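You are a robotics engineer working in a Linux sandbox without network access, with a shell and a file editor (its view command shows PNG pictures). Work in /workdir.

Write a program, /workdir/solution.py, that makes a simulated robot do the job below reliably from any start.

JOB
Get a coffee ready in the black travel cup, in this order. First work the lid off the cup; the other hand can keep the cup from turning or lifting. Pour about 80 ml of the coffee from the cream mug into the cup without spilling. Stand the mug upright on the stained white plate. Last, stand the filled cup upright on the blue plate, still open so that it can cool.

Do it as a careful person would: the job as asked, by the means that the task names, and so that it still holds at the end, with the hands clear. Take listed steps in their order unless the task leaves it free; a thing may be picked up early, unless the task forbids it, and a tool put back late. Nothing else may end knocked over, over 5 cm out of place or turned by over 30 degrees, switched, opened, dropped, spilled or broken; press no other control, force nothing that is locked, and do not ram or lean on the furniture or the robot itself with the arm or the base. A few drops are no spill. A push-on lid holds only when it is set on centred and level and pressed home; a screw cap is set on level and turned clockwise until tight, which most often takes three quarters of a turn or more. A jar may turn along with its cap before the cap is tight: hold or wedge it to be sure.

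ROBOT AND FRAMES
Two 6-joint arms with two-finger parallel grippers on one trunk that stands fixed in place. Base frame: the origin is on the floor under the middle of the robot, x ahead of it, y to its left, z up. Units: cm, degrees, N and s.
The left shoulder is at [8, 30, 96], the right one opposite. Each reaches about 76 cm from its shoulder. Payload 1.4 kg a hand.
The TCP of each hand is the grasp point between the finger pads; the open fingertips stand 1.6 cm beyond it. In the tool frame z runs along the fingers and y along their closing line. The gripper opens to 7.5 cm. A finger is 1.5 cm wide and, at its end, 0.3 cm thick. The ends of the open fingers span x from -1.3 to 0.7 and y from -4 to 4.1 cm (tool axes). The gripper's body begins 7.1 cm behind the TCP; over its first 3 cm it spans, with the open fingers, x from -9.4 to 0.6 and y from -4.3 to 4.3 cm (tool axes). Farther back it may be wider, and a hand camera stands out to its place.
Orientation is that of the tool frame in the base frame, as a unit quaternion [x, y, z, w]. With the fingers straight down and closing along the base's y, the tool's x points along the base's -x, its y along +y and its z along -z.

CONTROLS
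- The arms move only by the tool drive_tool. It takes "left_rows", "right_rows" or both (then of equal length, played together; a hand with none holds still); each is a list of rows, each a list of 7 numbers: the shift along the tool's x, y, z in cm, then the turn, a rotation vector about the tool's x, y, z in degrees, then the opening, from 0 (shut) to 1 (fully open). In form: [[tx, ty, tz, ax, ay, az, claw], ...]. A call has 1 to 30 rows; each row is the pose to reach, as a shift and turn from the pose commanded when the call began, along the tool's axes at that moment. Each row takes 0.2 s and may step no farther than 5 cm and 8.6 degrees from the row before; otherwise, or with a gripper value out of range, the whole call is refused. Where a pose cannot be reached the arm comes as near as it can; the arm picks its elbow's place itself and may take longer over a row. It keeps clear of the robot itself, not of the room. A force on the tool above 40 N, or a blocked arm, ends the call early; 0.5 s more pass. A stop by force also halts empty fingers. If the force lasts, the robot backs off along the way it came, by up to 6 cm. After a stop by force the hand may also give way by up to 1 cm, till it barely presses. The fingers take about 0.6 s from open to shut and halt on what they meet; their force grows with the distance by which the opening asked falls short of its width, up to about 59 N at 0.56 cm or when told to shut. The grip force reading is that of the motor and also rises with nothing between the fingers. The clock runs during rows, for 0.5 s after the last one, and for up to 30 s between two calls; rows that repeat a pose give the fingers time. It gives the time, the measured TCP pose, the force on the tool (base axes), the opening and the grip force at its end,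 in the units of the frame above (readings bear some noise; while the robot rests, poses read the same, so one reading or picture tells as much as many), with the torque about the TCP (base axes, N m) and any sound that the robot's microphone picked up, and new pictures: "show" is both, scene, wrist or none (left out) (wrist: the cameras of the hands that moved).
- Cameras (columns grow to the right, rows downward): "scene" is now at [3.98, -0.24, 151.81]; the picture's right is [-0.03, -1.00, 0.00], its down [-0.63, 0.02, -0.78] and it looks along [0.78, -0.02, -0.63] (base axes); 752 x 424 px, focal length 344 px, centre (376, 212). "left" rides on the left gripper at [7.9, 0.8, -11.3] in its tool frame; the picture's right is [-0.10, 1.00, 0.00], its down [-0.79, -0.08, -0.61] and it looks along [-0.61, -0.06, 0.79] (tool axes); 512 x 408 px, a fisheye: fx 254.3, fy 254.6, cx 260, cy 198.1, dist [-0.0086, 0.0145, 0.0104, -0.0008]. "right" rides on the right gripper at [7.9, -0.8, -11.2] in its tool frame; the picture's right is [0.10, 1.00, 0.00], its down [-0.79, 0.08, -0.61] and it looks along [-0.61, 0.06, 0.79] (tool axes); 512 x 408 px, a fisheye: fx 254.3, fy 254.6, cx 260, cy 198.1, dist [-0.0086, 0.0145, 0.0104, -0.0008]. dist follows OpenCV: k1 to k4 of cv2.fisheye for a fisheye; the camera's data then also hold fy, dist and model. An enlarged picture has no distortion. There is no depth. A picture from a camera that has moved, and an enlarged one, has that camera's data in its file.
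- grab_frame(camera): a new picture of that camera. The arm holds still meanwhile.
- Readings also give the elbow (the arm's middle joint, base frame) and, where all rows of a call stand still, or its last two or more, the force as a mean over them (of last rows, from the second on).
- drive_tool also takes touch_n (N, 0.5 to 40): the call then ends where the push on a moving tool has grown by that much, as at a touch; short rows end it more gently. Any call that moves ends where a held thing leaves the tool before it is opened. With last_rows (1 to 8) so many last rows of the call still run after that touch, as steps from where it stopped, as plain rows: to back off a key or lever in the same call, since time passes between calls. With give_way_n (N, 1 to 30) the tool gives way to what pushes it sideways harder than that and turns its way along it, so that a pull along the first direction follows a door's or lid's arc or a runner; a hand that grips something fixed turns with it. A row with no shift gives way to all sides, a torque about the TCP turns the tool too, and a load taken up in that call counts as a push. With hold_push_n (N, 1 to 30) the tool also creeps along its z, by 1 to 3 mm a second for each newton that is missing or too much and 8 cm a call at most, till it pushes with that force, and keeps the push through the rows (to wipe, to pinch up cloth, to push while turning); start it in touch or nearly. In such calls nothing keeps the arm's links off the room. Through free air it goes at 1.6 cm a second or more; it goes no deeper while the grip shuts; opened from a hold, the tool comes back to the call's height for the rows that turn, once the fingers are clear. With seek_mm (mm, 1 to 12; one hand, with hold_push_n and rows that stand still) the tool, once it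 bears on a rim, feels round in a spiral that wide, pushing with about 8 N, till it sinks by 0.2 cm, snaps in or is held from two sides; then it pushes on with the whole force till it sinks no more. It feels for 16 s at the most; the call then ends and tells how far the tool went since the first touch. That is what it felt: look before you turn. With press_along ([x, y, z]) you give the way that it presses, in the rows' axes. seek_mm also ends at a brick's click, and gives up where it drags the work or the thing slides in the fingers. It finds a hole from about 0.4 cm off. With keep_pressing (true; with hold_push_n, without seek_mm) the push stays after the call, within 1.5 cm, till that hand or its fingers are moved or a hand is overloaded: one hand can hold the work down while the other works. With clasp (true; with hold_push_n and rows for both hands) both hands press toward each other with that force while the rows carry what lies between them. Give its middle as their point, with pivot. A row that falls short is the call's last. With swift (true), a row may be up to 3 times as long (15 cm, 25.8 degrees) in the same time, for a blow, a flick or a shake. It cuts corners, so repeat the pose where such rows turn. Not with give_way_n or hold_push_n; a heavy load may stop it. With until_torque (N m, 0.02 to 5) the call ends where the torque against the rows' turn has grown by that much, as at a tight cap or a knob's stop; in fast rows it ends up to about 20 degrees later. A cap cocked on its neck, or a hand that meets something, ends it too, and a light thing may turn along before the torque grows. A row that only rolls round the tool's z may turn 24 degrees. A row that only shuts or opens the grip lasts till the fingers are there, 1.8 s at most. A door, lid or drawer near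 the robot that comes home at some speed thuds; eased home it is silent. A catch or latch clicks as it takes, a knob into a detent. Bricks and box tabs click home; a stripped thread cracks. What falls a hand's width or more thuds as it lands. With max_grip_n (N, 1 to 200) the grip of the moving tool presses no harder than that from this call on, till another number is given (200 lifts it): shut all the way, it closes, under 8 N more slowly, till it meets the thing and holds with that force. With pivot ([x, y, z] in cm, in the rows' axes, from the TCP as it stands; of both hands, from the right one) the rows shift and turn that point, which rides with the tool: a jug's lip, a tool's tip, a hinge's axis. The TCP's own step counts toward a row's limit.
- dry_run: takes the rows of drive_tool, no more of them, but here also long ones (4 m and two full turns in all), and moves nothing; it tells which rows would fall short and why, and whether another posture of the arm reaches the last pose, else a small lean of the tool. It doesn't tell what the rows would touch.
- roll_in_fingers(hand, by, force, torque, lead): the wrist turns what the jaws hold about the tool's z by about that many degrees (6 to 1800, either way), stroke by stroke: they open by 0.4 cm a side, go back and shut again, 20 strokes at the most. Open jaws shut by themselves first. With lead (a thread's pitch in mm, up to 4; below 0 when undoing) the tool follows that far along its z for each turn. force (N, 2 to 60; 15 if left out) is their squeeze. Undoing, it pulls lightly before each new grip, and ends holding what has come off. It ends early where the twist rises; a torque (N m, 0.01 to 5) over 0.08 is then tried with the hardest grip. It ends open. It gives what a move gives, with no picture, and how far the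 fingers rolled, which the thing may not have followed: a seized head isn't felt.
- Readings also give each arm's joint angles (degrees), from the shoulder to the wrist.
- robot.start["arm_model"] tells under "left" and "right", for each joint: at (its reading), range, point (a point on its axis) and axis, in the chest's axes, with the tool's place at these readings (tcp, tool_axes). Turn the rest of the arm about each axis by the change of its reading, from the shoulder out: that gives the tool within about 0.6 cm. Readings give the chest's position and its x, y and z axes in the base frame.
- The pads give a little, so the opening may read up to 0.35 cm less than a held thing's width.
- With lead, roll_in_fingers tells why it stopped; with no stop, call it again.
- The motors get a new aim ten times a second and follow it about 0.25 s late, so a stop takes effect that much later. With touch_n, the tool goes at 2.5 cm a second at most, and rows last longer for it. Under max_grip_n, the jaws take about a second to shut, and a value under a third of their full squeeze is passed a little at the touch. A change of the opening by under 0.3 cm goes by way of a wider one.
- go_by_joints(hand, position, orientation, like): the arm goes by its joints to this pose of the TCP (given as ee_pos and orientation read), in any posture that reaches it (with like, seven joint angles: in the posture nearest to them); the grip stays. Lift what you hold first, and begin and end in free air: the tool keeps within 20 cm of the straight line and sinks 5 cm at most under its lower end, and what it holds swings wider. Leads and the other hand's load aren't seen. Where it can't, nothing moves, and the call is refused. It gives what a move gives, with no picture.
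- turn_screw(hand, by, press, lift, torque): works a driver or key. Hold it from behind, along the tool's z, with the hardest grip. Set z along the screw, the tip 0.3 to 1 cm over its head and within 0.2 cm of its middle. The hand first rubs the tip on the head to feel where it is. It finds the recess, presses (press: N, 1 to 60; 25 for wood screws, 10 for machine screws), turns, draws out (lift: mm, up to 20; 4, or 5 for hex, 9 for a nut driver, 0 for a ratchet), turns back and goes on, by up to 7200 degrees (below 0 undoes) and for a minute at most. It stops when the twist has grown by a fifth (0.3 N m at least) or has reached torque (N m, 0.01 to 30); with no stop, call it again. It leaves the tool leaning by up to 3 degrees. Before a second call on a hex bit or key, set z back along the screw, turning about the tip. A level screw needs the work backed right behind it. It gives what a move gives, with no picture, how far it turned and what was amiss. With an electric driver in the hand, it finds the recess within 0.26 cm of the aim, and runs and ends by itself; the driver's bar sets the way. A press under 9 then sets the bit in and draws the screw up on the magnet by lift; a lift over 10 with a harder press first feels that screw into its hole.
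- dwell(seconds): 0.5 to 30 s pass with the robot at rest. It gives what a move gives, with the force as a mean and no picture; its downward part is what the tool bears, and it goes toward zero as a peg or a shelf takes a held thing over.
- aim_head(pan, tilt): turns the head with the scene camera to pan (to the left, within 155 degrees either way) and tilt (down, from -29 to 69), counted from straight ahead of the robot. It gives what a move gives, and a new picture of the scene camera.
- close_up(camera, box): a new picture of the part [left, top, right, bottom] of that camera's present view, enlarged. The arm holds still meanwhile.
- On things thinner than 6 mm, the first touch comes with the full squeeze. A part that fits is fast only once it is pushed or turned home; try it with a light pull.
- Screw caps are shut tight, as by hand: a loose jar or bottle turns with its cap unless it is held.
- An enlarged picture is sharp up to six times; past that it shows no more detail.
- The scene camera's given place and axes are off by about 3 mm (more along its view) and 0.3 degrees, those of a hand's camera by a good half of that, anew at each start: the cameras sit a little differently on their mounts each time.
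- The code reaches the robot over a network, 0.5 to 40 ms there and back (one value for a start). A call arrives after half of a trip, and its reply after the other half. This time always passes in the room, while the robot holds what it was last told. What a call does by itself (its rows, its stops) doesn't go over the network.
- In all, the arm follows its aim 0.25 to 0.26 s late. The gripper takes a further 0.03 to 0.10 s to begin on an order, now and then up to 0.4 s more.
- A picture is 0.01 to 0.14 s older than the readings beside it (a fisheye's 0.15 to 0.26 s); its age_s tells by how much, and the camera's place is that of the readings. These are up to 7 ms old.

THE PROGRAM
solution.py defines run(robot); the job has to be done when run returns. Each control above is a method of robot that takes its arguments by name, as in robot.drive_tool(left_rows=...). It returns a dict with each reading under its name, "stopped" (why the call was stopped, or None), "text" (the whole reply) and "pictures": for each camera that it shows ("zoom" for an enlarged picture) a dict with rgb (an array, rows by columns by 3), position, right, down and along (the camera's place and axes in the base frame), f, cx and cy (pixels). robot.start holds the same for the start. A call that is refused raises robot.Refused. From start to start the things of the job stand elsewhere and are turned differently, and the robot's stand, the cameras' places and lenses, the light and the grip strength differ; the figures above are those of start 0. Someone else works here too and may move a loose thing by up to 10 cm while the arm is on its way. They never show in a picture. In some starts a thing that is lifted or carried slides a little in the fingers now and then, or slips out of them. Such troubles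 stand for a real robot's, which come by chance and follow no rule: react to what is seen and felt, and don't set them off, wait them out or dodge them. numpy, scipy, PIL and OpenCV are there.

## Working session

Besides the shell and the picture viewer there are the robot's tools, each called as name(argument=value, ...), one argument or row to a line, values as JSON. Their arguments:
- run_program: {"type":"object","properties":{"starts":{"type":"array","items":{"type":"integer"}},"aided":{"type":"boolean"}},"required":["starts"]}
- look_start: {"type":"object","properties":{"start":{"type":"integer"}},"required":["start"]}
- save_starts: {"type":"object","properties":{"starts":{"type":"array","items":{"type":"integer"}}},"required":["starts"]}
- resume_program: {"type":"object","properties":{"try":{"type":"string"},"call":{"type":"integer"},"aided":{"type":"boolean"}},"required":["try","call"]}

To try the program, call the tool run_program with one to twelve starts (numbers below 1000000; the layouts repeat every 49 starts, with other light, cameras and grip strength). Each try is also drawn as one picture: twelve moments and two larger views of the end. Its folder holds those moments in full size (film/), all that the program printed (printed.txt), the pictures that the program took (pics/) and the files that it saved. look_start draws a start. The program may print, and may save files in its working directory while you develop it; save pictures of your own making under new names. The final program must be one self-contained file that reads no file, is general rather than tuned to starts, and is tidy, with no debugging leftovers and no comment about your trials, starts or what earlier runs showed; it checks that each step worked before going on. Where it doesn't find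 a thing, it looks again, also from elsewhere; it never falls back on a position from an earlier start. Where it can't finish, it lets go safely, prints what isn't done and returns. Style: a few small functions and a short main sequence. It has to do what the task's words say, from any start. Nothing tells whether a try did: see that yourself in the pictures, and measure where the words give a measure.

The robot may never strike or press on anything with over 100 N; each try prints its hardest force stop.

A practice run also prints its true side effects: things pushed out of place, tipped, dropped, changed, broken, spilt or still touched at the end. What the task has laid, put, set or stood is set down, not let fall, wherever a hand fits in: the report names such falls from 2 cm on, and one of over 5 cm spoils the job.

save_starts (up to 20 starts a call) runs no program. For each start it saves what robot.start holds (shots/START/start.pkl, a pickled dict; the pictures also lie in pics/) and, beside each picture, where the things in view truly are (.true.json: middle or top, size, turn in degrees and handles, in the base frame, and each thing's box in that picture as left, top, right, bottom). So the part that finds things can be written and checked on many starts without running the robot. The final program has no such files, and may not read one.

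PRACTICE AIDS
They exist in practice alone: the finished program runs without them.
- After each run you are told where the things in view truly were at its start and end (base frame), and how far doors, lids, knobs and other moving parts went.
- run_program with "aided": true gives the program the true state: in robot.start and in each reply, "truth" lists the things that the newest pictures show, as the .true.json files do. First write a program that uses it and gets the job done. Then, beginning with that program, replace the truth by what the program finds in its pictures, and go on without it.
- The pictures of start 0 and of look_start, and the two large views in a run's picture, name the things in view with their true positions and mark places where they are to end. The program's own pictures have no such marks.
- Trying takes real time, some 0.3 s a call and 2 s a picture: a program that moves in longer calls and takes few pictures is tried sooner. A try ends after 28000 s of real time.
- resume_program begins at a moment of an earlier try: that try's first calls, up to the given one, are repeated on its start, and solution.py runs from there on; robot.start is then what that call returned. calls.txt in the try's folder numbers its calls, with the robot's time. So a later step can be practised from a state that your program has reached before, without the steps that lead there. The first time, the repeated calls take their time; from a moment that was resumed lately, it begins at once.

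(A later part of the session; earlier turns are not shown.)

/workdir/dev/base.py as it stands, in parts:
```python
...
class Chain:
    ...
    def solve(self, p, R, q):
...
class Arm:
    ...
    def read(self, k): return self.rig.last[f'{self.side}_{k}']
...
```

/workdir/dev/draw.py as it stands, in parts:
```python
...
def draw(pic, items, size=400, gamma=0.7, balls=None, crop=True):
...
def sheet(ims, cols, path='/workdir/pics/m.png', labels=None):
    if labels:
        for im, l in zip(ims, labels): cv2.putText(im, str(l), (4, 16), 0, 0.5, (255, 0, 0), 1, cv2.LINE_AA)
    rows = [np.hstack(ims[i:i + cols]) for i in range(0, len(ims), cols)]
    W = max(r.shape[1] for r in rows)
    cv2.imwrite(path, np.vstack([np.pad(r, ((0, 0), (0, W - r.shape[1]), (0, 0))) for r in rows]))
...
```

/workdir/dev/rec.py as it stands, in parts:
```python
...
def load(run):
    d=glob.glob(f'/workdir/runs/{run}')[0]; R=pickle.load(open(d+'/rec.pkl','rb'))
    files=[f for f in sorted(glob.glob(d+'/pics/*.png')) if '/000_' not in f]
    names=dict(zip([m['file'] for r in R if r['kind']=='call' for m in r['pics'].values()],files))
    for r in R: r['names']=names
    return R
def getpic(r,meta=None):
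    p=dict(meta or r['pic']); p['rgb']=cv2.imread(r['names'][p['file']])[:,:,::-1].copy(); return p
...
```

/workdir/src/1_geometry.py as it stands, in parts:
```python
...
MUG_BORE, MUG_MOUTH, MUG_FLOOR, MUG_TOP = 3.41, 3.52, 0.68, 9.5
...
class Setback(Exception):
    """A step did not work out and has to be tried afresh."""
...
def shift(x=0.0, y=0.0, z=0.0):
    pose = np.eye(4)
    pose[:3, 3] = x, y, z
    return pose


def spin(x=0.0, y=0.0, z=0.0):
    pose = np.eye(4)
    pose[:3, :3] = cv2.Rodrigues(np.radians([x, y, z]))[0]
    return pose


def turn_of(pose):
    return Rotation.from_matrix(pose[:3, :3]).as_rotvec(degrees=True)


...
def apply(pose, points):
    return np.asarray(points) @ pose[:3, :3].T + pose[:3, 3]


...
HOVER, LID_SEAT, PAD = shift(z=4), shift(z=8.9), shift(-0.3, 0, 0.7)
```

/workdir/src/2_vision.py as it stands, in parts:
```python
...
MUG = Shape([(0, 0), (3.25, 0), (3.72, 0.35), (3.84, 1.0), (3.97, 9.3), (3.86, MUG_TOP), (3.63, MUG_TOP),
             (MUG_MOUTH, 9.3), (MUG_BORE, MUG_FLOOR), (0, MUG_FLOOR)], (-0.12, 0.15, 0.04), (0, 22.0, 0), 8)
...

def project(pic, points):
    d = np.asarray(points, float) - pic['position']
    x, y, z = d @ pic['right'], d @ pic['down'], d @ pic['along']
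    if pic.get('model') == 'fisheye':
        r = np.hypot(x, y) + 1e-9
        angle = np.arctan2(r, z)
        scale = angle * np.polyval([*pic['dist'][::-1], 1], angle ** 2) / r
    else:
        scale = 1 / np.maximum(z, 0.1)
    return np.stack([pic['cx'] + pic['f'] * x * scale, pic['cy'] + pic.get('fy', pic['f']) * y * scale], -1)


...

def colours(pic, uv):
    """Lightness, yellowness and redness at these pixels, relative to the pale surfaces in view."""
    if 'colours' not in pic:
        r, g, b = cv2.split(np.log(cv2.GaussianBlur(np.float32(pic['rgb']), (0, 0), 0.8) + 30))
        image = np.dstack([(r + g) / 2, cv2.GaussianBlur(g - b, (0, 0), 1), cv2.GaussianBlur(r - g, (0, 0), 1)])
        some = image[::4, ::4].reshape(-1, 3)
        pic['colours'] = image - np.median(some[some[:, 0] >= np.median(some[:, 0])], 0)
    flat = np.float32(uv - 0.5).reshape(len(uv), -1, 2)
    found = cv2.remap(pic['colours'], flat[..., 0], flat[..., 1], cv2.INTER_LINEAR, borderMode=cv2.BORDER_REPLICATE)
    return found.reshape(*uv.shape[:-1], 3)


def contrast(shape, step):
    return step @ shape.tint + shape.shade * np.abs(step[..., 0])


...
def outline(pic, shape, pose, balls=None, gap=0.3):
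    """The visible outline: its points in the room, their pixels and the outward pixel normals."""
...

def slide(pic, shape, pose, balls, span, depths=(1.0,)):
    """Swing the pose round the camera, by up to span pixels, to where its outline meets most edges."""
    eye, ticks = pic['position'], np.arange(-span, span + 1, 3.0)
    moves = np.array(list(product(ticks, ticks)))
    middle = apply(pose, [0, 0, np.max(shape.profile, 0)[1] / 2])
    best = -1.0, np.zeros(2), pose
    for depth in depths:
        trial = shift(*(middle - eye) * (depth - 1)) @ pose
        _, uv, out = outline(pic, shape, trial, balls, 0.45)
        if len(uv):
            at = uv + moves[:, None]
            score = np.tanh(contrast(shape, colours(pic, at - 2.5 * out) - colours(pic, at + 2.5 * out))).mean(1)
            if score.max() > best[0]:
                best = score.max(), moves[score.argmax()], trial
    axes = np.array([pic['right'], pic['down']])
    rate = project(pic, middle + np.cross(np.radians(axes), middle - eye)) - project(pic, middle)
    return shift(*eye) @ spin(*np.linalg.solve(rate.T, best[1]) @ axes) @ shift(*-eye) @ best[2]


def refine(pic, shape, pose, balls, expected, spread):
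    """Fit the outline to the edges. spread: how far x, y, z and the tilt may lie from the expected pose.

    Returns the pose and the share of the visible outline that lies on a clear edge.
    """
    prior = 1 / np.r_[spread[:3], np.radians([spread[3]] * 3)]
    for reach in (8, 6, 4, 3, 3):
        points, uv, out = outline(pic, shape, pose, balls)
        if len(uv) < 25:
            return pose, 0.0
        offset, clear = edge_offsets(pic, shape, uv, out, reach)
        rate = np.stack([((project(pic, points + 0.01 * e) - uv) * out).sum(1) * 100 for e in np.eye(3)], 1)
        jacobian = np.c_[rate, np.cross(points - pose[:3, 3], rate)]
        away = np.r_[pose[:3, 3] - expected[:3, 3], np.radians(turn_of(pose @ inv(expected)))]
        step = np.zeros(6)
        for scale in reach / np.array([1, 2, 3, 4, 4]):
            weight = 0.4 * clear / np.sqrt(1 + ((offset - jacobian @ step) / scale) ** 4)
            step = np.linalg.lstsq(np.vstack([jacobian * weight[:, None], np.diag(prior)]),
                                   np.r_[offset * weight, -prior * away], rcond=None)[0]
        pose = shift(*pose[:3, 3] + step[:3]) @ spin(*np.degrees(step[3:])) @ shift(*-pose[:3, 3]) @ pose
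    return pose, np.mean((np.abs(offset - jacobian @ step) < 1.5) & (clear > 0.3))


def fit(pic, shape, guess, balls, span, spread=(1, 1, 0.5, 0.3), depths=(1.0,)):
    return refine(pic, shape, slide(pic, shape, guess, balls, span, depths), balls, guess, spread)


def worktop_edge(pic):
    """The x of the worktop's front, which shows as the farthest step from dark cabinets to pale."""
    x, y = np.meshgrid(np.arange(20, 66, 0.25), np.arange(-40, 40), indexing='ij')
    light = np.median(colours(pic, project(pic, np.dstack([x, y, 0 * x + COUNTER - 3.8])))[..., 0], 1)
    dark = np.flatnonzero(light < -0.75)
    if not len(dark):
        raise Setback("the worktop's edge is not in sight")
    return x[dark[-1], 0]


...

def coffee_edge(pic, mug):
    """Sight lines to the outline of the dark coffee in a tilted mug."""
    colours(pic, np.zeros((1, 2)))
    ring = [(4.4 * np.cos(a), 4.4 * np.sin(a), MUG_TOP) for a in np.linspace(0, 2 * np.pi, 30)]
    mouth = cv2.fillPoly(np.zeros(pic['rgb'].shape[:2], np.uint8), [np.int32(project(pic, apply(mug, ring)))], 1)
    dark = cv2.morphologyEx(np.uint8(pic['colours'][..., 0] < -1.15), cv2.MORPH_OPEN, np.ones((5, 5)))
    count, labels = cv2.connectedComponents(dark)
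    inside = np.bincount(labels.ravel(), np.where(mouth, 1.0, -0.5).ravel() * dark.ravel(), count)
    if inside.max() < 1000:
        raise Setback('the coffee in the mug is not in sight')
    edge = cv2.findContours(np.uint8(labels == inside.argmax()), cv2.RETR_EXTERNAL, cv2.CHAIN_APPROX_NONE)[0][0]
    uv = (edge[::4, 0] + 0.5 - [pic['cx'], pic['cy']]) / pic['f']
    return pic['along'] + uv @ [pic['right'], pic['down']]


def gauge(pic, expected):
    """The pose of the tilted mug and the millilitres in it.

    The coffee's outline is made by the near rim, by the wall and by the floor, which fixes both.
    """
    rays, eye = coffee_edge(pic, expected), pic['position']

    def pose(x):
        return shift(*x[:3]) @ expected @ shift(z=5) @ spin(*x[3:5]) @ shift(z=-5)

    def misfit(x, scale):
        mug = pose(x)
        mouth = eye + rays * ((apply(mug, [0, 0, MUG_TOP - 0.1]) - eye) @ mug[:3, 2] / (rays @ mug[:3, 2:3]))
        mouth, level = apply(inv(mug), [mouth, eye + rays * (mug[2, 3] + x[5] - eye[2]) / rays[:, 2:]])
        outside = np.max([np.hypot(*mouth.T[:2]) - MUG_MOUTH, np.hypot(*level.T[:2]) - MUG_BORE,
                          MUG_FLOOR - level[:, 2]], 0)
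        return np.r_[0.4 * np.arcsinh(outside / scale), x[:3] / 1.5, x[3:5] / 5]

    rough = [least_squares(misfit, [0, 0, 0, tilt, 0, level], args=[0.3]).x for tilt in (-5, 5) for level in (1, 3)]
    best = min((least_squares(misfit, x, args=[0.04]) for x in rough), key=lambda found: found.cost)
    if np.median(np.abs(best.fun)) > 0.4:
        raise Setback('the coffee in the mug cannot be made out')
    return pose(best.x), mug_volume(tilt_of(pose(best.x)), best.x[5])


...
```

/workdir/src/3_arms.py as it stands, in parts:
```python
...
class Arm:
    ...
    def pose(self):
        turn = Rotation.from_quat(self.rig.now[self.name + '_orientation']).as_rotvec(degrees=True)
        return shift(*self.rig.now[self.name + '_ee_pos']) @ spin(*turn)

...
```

View /workdir/pics/m.png

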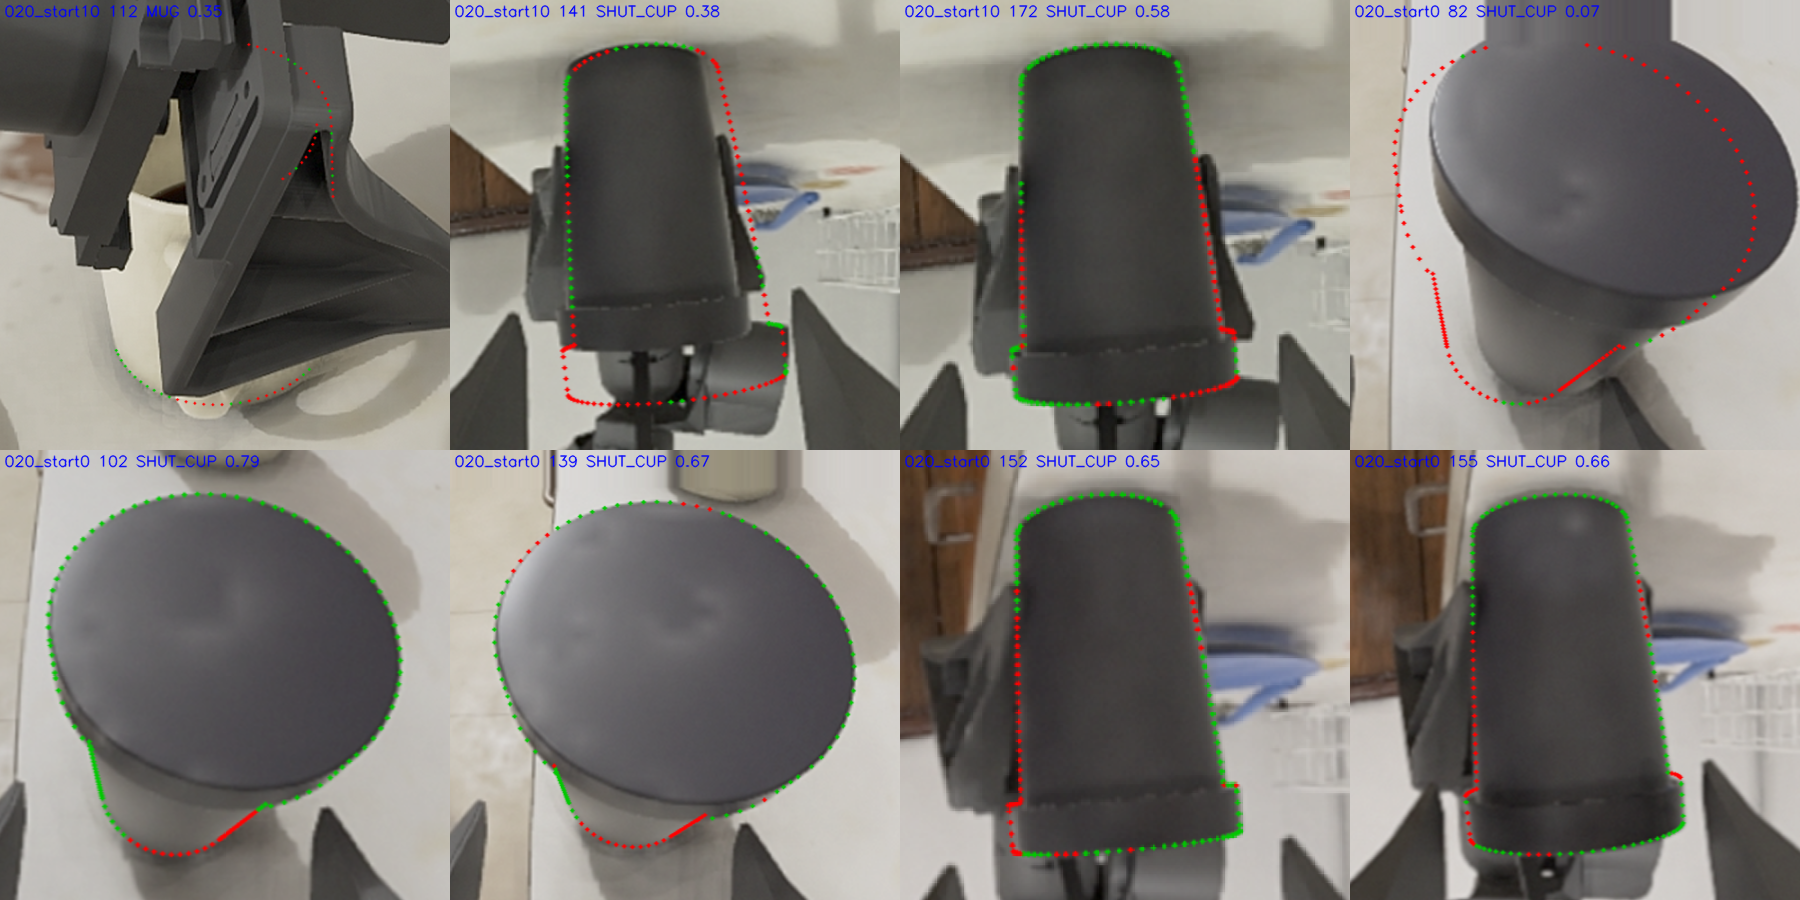

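```bash
cd /workdir && cp -r src /tmp/src_020 && python - <<'E'
import re
def sub(f, a, b):
    s=open(f).read(); assert s.count(a)==1,(f,a,s.count(a)); open(f,'w').write(s.replace(a,b))
def between(f, a, b, new):
    s=open(f).read(); i=s.index(a); j=s.index(b,i) if b else len(s); open(f,'w').write(s[:i]+new+s[j:])
open('dev/ed.py','w').write('''def sub(f, a, b):
    f='/workdir/src/'+f; s=open(f).read(); assert s.count(a)==1,(f,a,s.count(a)); open(f,'w').write(s.replace(a,b))
def between(f, a, b, new):
    f='/workdir/src/'+f; s=open(f).read(); i=s.index(a); j=s.index(b,i) if b else len(s); open(f,'w').write(s[:i]+new+s[j:])
G,V,A,P,R,S='1_geometry.py 2_vision.py 3_arms.py 4_plans.py 6_rig.py 7_steps.py'.split()
''')
exec(open('dev/ed.py').read())
between(V,'def slide(','def refine(','''def slide(pic, shape, pose, balls, span):
    """Swing the pose round the camera, by up to span pixels, to where its outline meets most edges."""
    _, uv, out = outline(pic, shape, pose, balls, 0.45)
    if not len(uv):
        return pose
    moves = np.array(list(product(np.arange(-span, span + 1, 3.0), repeat=2)))
    at = uv + moves[:, None]
    score = np.tanh(contrast(shape, colours(pic, at - 2.5 * out) - colours(pic, at + 2.5 * out))).mean(1)
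    eye, axes, centre = pic['position'], np.array([pic['right'], pic['down']]), middle(shape, pose)
    rate = project(pic, centre + np.cross(np.radians(axes), centre - eye)) - project(pic, centre)
    return about(eye, np.linalg.solve(rate.T, moves[score.argmax()]) @ axes) @ pose


''')
between(V,'def fit(','def worktop_edge','''def fit(pic, shape, guess, balls, span, spread=(1, 1, 0.5, 0.3), farther=0.0):
    start = shift(*farther * (middle(shape, guess) - pic['position'])) @ guess
    return refine(pic, shape, slide(pic, shape, start, balls, span), balls, guess, spread)


''')
sub(V,'''def project(pic''','''def middle(shape, pose):
    return apply(pose, [0, 0, np.max(shape.profile, 0)[1] / 2])


def project(pic''')
sub(V,"pose = shift(*pose[:3, 3] + step[:3]) @ spin(*np.degrees(step[3:])) @ shift(*-pose[:3, 3]) @ pose","pose = shift(*step[:3]) @ about(pose[:3, 3], np.degrees(step[3:])) @ pose")
sub(G,'''def turn_of(''','''def about(point, turn):
    return shift(*point) @ spin(*turn) @ shift(*-point)


def turn_of(''')
between(V,'def coffee_edge(','def gauge(','''def patch(dark, mouth):
    """The connected part of the dark pixels that lies most within the mug's mouth."""
    dark = cv2.morphologyEx(np.uint8(dark), cv2.MORPH_OPEN, np.ones((5, 5)))
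    count, labels = cv2.connectedComponents(dark)
    inside = np.bincount(labels.ravel(), np.where(mouth, 1.0, -0.5).ravel() * dark.ravel(), count)
    if inside.max() < 1000:
        raise Setback('the coffee in the mug is not in sight')
    return labels == inside.argmax()


def coffee_edge(pic, mug):
    """Sight lines to the outline of the coffee in a tilted mug. It is darker still than the shaded floor."""
    light = colour_image(pic)[..., 0]
    ring = [(4.4 * np.cos(a), 4.4 * np.sin(a), MUG_TOP) for a in np.linspace(0, 2 * np.pi, 30)]
    mouth = cv2.fillPoly(np.zeros(light.shape, np.uint8), [np.int32(project(pic, apply(mug, ring)))], 1)
    dark = patch(light < -1.15, mouth)
    coffee = cv2.dilate(np.uint8(patch(light < np.median(light[dark]) + 0.15, mouth)), np.ones((5, 5))) & dark
    edge = max(cv2.findContours(coffee, cv2.RETR_EXTERNAL, cv2.CHAIN_APPROX_NONE)[0], key=len)
    uv = (edge[::4, 0] + 0.5 - [pic['cx'], pic['cy']]) / pic['f']
    return pic['along'] + uv @ [pic['right'], pic['down']]


''')
between(V,'def colours(','def contrast(','''def colour_image(pic):
    """The picture's lightness, yellowness and redness, relative to the pale surfaces in view."""
    if 'colours' not in pic:
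        r, g, b = cv2.split(np.log(cv2.GaussianBlur(np.float32(pic['rgb']), (0, 0), 0.8) + 30))
        image = np.dstack([(r + g) / 2, cv2.GaussianBlur(g - b, (0, 0), 1), cv2.GaussianBlur(r - g, (0, 0), 1)])
        some = image[::4, ::4].reshape(-1, 3)
        pic['colours'] = image - np.median(some[some[:, 0] >= np.median(some[:, 0])], 0)
    return pic['colours']


def colours(pic, uv):
    flat = np.float32(uv - 0.5).reshape(len(uv), -1, 2)
    found = cv2.remap(colour_image(pic), flat[..., 0], flat[..., 1], cv2.INTER_LINEAR, borderMode=cv2.BORDER_REPLICATE)
    return found.reshape(*uv.shape[:-1], 3)


''')
E
cat > dev/v4.py <<'E'
exec(open('/workdir/dev/rec.py').read())
np.set_printoptions(precision=1)
for run in sys.argv[1:]:
    for r in load(run):
        if r['kind']=='refine' and tuple(r['spread'])==(2,2,2,5):
            p=getpic(r); sh=globals()[r['shape']]; t=time.time()
            C=[fit(p,sh,r['expected'],r['balls'],s,(2,2,2,5),f) for s,f in [(9,0),(45,0),(45,-.06),(45,.06),(45,-.12),(45,.12)]]
            b=max(C,key=lambda c:c[1]-0.03*norm(middle(sh,c[0])-middle(sh,r['expected'])))
            d=middle(sh,b[0])-middle(sh,r['result'][0])
            if norm(d)>0.15 or b[1]<0.7: print(run[4:],r['n'],r['shape'],f"{r['result'][1]:.2f}>{b[1]:.2f}",[round(float(c[1]),2) for c in C],d,turn_of(b[0]@inv(r['result'][0])),f'{time.time()-t:.1f}s')
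E
python dev/v4.py 020_start0 020_start5 020_start7 020_start10 020_start14 020_start16
cat > dev/v5.py <<'E'
exec(open('/workdir/dev/rec.py').read())
np.set_printoptions(precision=1); ims=[];lab=[]
for run in sys.argv[1:]:
    R=load(run); calls={r['n']:r for r in R if r['kind']=='call'}; done=set()
    for r in R:
        if r['kind']=='refine' and tuple(r['spread'])==(.7,.7,.7,5) and r['n'] not in done:
            done.add(r['n']); p=getpic(r); A=calls[r['n']]['arms']['left']
            C=[fit(p,MUG,A['pose']@PAD@spin(y=a)@inv(PAD)@A['load']@shift(z=-d),r['balls'],12,(1,.7,1,5)) for d in (0,1.5,3,4.5) for a in (0,10,20)]
            b=max(C,key=itemgetter(1)); 
            print(run[4:],r['n'],f'{b[1]:.2f}',[round(float(c[1]),2) for c in C],'slide',(inv(b[0])@A['pose']@PAD-inv(A['load'])@PAD)[:3,3],'turn',turn_of(inv(b[0])@A['pose']@A['load']),'foot',(b[0]-A['pose']@A['load'])[:3,3])
            if C[0][1]<0.8: ims.append(draw(p,[(MUG,b[0])],450,0.9,r['balls'])); lab.append(f"{run} {r['n']}")
if ims: sheet(ims,4,labels=lab)
E
python dev/v5.py 020_start0 020_start5 020_start7 020_start10 020_start14 020_start16
```

```text
start0 17 MUG 0.66>0.65 [0.6, 0.6, 0.41, 0.61, 0.46, 0.65] [ 0. -0. -0.] [-0.  0.  0.] 0.2s
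start0 82 SHUT_CUP 0.07>0.78 [0.11, 0.78, 0.77, 0.77, 0.77, 0.78] [0.9 0.1 0.5] [-0.7 -2.5  0.1] 0.2s
start0 139 SHUT_CUP 0.67>0.68 [0.67, 0.67, 0.67, 0.68, 0.36, 0.34] [ 0.  0. -0.] [ 0.1  0.  -0. ] 0.2s
start0 152 SHUT_CUP 0.65>0.66 [0.65, 0.65, 0.66, 0.65, 0.35, 0.66] [-0.   0.1  0. ] [-1.4 -0.6 -0. ] 0.2s
start0 155 SHUT_CUP 0.66>0.68 [0.66, 0.66, 0.68, 0.66, 0.48, 0.66] [-0.1  0.2  0. ] [-2.7 -1.3 -0. ] 0.2s
start0 195 MUG 0.81>0.89 [0.89, 0.81, 0.81, 0.86, 0.41, 0.81] [ 0.4 -0.7  0.2] [-1.6 -1.   0. ] 0.2s
start0 199 MUG 0.89>0.97 [0.89, 0.89, 0.76, 0.93, 0.59, 0.97] [ 0.4 -0.4  0.1] [-0.1  2.   0.1] 0.2s
start5 46 SHUT_CUP 0.65>0.65 [0.65, 0.65, 0.65, 0.64, 0.64, 0.63] [0. 0. 0.] [ 0. -0. -0.] 0.2s
start5 54 SHUT_CUP 0.64>0.65 [0.64, 0.64, 0.64, 0.65, 0.36, 0.64] [-0.  0.  0.] [-0. -0. -0.] 0.2s
start5 102 MUG 0.85>0.90 [0.85, 0.85, 0.86, 0.89, 0.47, 0.9] [ 0.5 -0.3  0.2] [-0.2 -0.3 -0. ] 0.2s
start5 136 MUG 0.83>0.88 [0.83, 0.83, 0.82, 0.88, 0.82, 0.88] [ 0.7 -0.4  0.2] [-0.3 -0.2 -0. ] 0.2s
start5 138 MUG 0.86>0.89 [0.86, 0.86, 0.86, 0.89, 0.55, 0.86] [ 0.5 -0.3  0.2] [-0.4 -0.6 -0. ] 0.2s
start7 16 MUG 0.78>0.91 [0.78, 0.78, 0.78, 0.91, 0.77, 0.9] [0.4 0.  0.1] [ 0.1  3.  -0. ] 0.2s
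start7 20 MUG 0.86>0.92 [0.86, 0.86, 0.86, 0.92, 0.41, 0.86] [0.6 0.1 0.2] [ 0.7  0.  -0. ] 0.2s
start7 51 SHUT_CUP 0.69>0.69 [0.69, 0.69, 0.69, 0.69, 0.69, 0.69] [ 0.  0. -0.] [0. 0. 0.] 0.2s
start7 61 SHUT_CUP 0.62>0.66 [0.62, 0.62, 0.66, 0.62, 0.45, 0.62] [-0.  0.  0.] [-0.5 -0.2  0. ] 0.2s
start7 64 SHUT_CUP 0.66>0.68 [0.66, 0.66, 0.68, 0.66, 0.44, 0.66] [-0.  0.  0.] [-0.3 -0.1  0. ] 0.2s
start7 112 MUG 0.82>0.85 [0.83, 0.82, 0.83, 0.83, 0.83, 0.85] [-0.6  0.   0.3] [ 1.5 -4.8  0. ] 0.2s
start10 16 MUG 0.66>0.81 [0.8, 0.66, 0.81, 0.54, 0.71, 0.5] [ 0.  -0.  -0.8] [ 0.5 -3.2  0. ] 0.2s
start10 19 MUG 0.68>0.85 [0.69, 0.85, 0.72, 0.69, 0.64, 0.62] [ 0.  -0.  -0.3] [ 1.5 -6.   0.1] 0.2s
start10 141 SHUT_CUP 0.38>0.58 [0.57, 0.57, 0.47, 0.58, 0.47, 0.34] [-0.3 -2.8 -1.1] [ 4.7 -1.7  0. ] 0.2s
start10 163 SHUT_CUP 0.69>0.69 [0.69, 0.69, 0.69, 0.69, 0.39, 0.69] [-0.  0. -0.] [-0.  0.  0.] 0.2s
start10 172 SHUT_CUP 0.58>0.58 [0.58, 0.58, 0.41, 0.58, 0.39, 0.36] [0. 0. 0.] [ 0.  0. -0.] 0.2s
start10 175 SHUT_CUP 0.59>0.59 [0.59, 0.59, 0.5, 0.59, 0.5, 0.59] [0. 0. 0.] [ 0.  0. -0.] 0.1s
start10 213 MUG 0.87>0.91 [0.87, 0.87, 0.85, 0.91, 0.73, 0.9] [ 0.6 -0.1  0. ] [-0.1  0.1 -0. ] 0.2s
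start10 216 MUG 0.98>0.97 [0.97, 0.97, 0.96, 0.98, 0.68, 0.98] [-0.5  0.1 -0.1] [ 0.  -0.5  0. ] 0.2s
start14 61 SHUT_CUP 0.65>0.65 [0.65, 0.65, 0.41, 0.65, 0.32, 0.52] [-0.  0.  0.] [-0. -0. -0.] 0.2s
start14 107 MUG 0.74>0.92 [0.91, 0.74, 0.74, 0.92, 0.75, 0.92] [ 0.7 -0.4  0.1] [-0.3 -0.6 -0. ] 0.2s
start14 177 MUG 0.79>0.93 [0.49, 0.79, 0.8, 0.93, 0.79, 0.93] [ 0.7 -0.4  0.1] [-0.7 -0.7  0. ] 0.2s
start14 215 MUG 0.83>0.93 [0.55, 0.83, 0.79, 0.93, 0.71, 0.93] [ 0.6 -0.3  0.1] [-0.2  0.1  0. ] 0.2s
start14 218 MUG 0.93>0.97 [0.93, 0.93, 0.93, 0.97, 0.4, 0.93] [ 0.5 -0.3  0.2] [-0.2 -0.3  0. ] 0.2s
start16 45 SHUT_CUP 0.67>0.68 [0.67, 0.67, 0.67, 0.68, 0.67, 0.54] [-0.  0. -0.] [ 0.  0. -0.] 0.2s
start16 53 SHUT_CUP 0.64>0.65 [0.64, 0.64, 0.64, 0.65, 0.63, 0.64] [-0.  0.  0.] [-0. -0. -0.] 0.1s
start16 95 MUG 0.87>0.94 [0.87, 0.87, 0.89, 0.91, 0.89, 0.94] [ 0.6 -0.2  0.2] [-1.  -0.9  0. ] 0.1s
start16 149 MUG 0.91>0.95 [0.91, 0.91, 0.9, 0.95, 0.92, 0.92] [ 0.6 -0.2  0.3] [-1.2 -1.2  0. ] 0.1s
start16 153 MUG 0.87>0.93 [0.87, 0.87, 0.87, 0.93, 0.5, 0.93] [ 0.5 -0.2  0.2] [0.  0.2 0. ] 0.1s
start0 205 0.99 [0.99, 0.96, 0.46, 0.99, 0.41, 0.46, 0.45, 0.42, 0.47, 0.44, 0.42, 0.2] slide [-0.1  0.1 -0.1] turn [-0.9  1.9  0. ] foot [-0.1  0.2 -0.1]
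start0 232 0.97 [0.92, 0.97, 0.91, 0.93, 0.97, 0.42, 0.56, 0.46, 0.35, 0.52, 0.44, 0.3] slide [-0.1  0.  -0.2] turn [0.2 7.6 0. ] foot [-0.5  0.4 -0.7]
start5 108 0.88 [0.39, 0.37, 0.39, 0.52, 0.66, 0.76, 0.81, 0.87, 0.68, 0.88, 0.88, 0.57] slide [-1.3  0.   4.8] turn [-0.8  0.4  0. ] foot [-1.1  0.3 -4.9]
start5 144 0.87 [0.86, 0.67, 0.33, 0.87, 0.44, 0.48, 0.41, 0.41, 0.2, 0.3, 0.23, 0.19] slide [ 0.2 -0.   0.4] turn [-0.2  0.2  0. ] foot [ 0.1 -0.1 -0.4]
start5 171 1.00 [1.0, 0.9, 0.73, 1.0, 0.46, 0.36, 0.53, 0.44, 0.32, 0.42, 0.37, 0.18] slide [0.1 0.  0.6] turn [-0.4  1.8  0. ] foot [-0.1  0.  -0.8]
start7 26 0.93 [0.52, 0.5, 0.89, 0.6, 0.93, 0.61, 0.87, 0.91, 0.85, 0.88, 0.74, 0.49] slide [-1.5  0.1  3.1] turn [0.7 5.3 0.1] foot [-2.3 -0.1 -3.6]
start7 121 0.97 [0.96, 0.97, 0.45, 0.96, 0.43, 0.47, 0.37, 0.39, 0.25, 0.4, 0.21, 0.18] slide [ 0.2  0.1 -0.6] turn [-0.7  4.4 -0.1] foot [-0.   0.1  0. ]
start7 148 1.00 [0.99, 0.88, 0.48, 1.0, 0.41, 0.41, 0.39, 0.41, 0.4, 0.4, 0.41, 0.29] slide [ 0.2  0.  -0.1] turn [-0.5  1.9  0. ] foot [ 0.1 -0.  -0.1]
start10 222 1.00 [1.0, 0.97, 0.72, 0.99, 0.49, 0.49, 0.49, 0.53, 0.49, 0.45, 0.38, 0.25] slide [-0.4  0.   0. ] turn [0.1 0.7 0. ] foot [-0.4  0.  -0.1]
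start10 252 1.00 [1.0, 1.0, 0.55, 1.0, 0.46, 0.4, 0.48, 0.47, 0.33, 0.41, 0.42, 0.26] slide [-0.4 -0.1 -0. ] turn [0.1 1.4 0. ] foot [-0.4  0.2 -0.1]
start14 118 0.89 [0.89, 0.66, 0.57, 0.62, 0.53, 0.27, 0.6, 0.27, 0.22, 0.45, 0.17, 0.15] slide [ 0.4  0.  -0. ] turn [ 0.8 -0.2  0. ] foot [ 0.5 -0.1 -0. ]
start14 153 1.00 [1.0, 0.97, 0.47, 1.0, 0.51, 0.43, 0.52, 0.44, 0.39, 0.47, 0.44, 0.25] slide [ 0.3 -0.1  0.2] turn [0.2 0.5 0. ] foot [ 0.2 -0.2 -0.3]
start14 188 0.90 [0.9, 0.68, 0.44, 0.4, 0.46, 0.31, 0.51, 0.28, 0.24, 0.25, 0.2, 0.13] slide [ 0.4  0.2 -0.2] turn [ 0.1 -0.2  0. ] foot [ 0.4 -0.   0.2]
start14 223 0.94 [0.93, 0.92, 0.73, 0.94, 0.66, 0.51, 0.66, 0.6, 0.25, 0.61, 0.37, 0.18] slide [0.1 0.1 1. ] turn [-0.7  1.8  0. ] foot [-0.1  0.1 -1.2]
start16 105 1.00 [1.0, 1.0, 0.46, 0.71, 0.51, 0.41, 0.55, 0.42, 0.21, 0.42, 0.29, 0.15] slide [0.2 0.2 0.1] turn [-0.4 -0.3  0. ] foot [ 0.2  0.1 -0. ]
start16 123 0.99 [0.98, 0.94, 0.42, 0.99, 0.4, 0.45, 0.47, 0.37, 0.34, 0.55, 0.19, 0.14] slide [ 0.1  0.2 -0. ] turn [-0.5  0.6  0. ] foot [ 0.1  0.1 -0.1]
start16 159 0.93 [0.91, 0.87, 0.7, 0.93, 0.63, 0.53, 0.7, 0.32, 0.26, 0.4, 0.24, 0.32] slide [-0.   0.   0.3] turn [0.2 0.3 0. ] foot [-0.1  0.1 -0.4]
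start16 173 1.00 [1.0, 0.97, 0.41, 1.0, 0.5, 0.39, 0.53, 0.37, 0.37, 0.35, 0.23, 0.17] slide [-0.1  0.   0.3] turn [-0.6  1.   0. ] foot [-0.2  0.1 -0.4]
```

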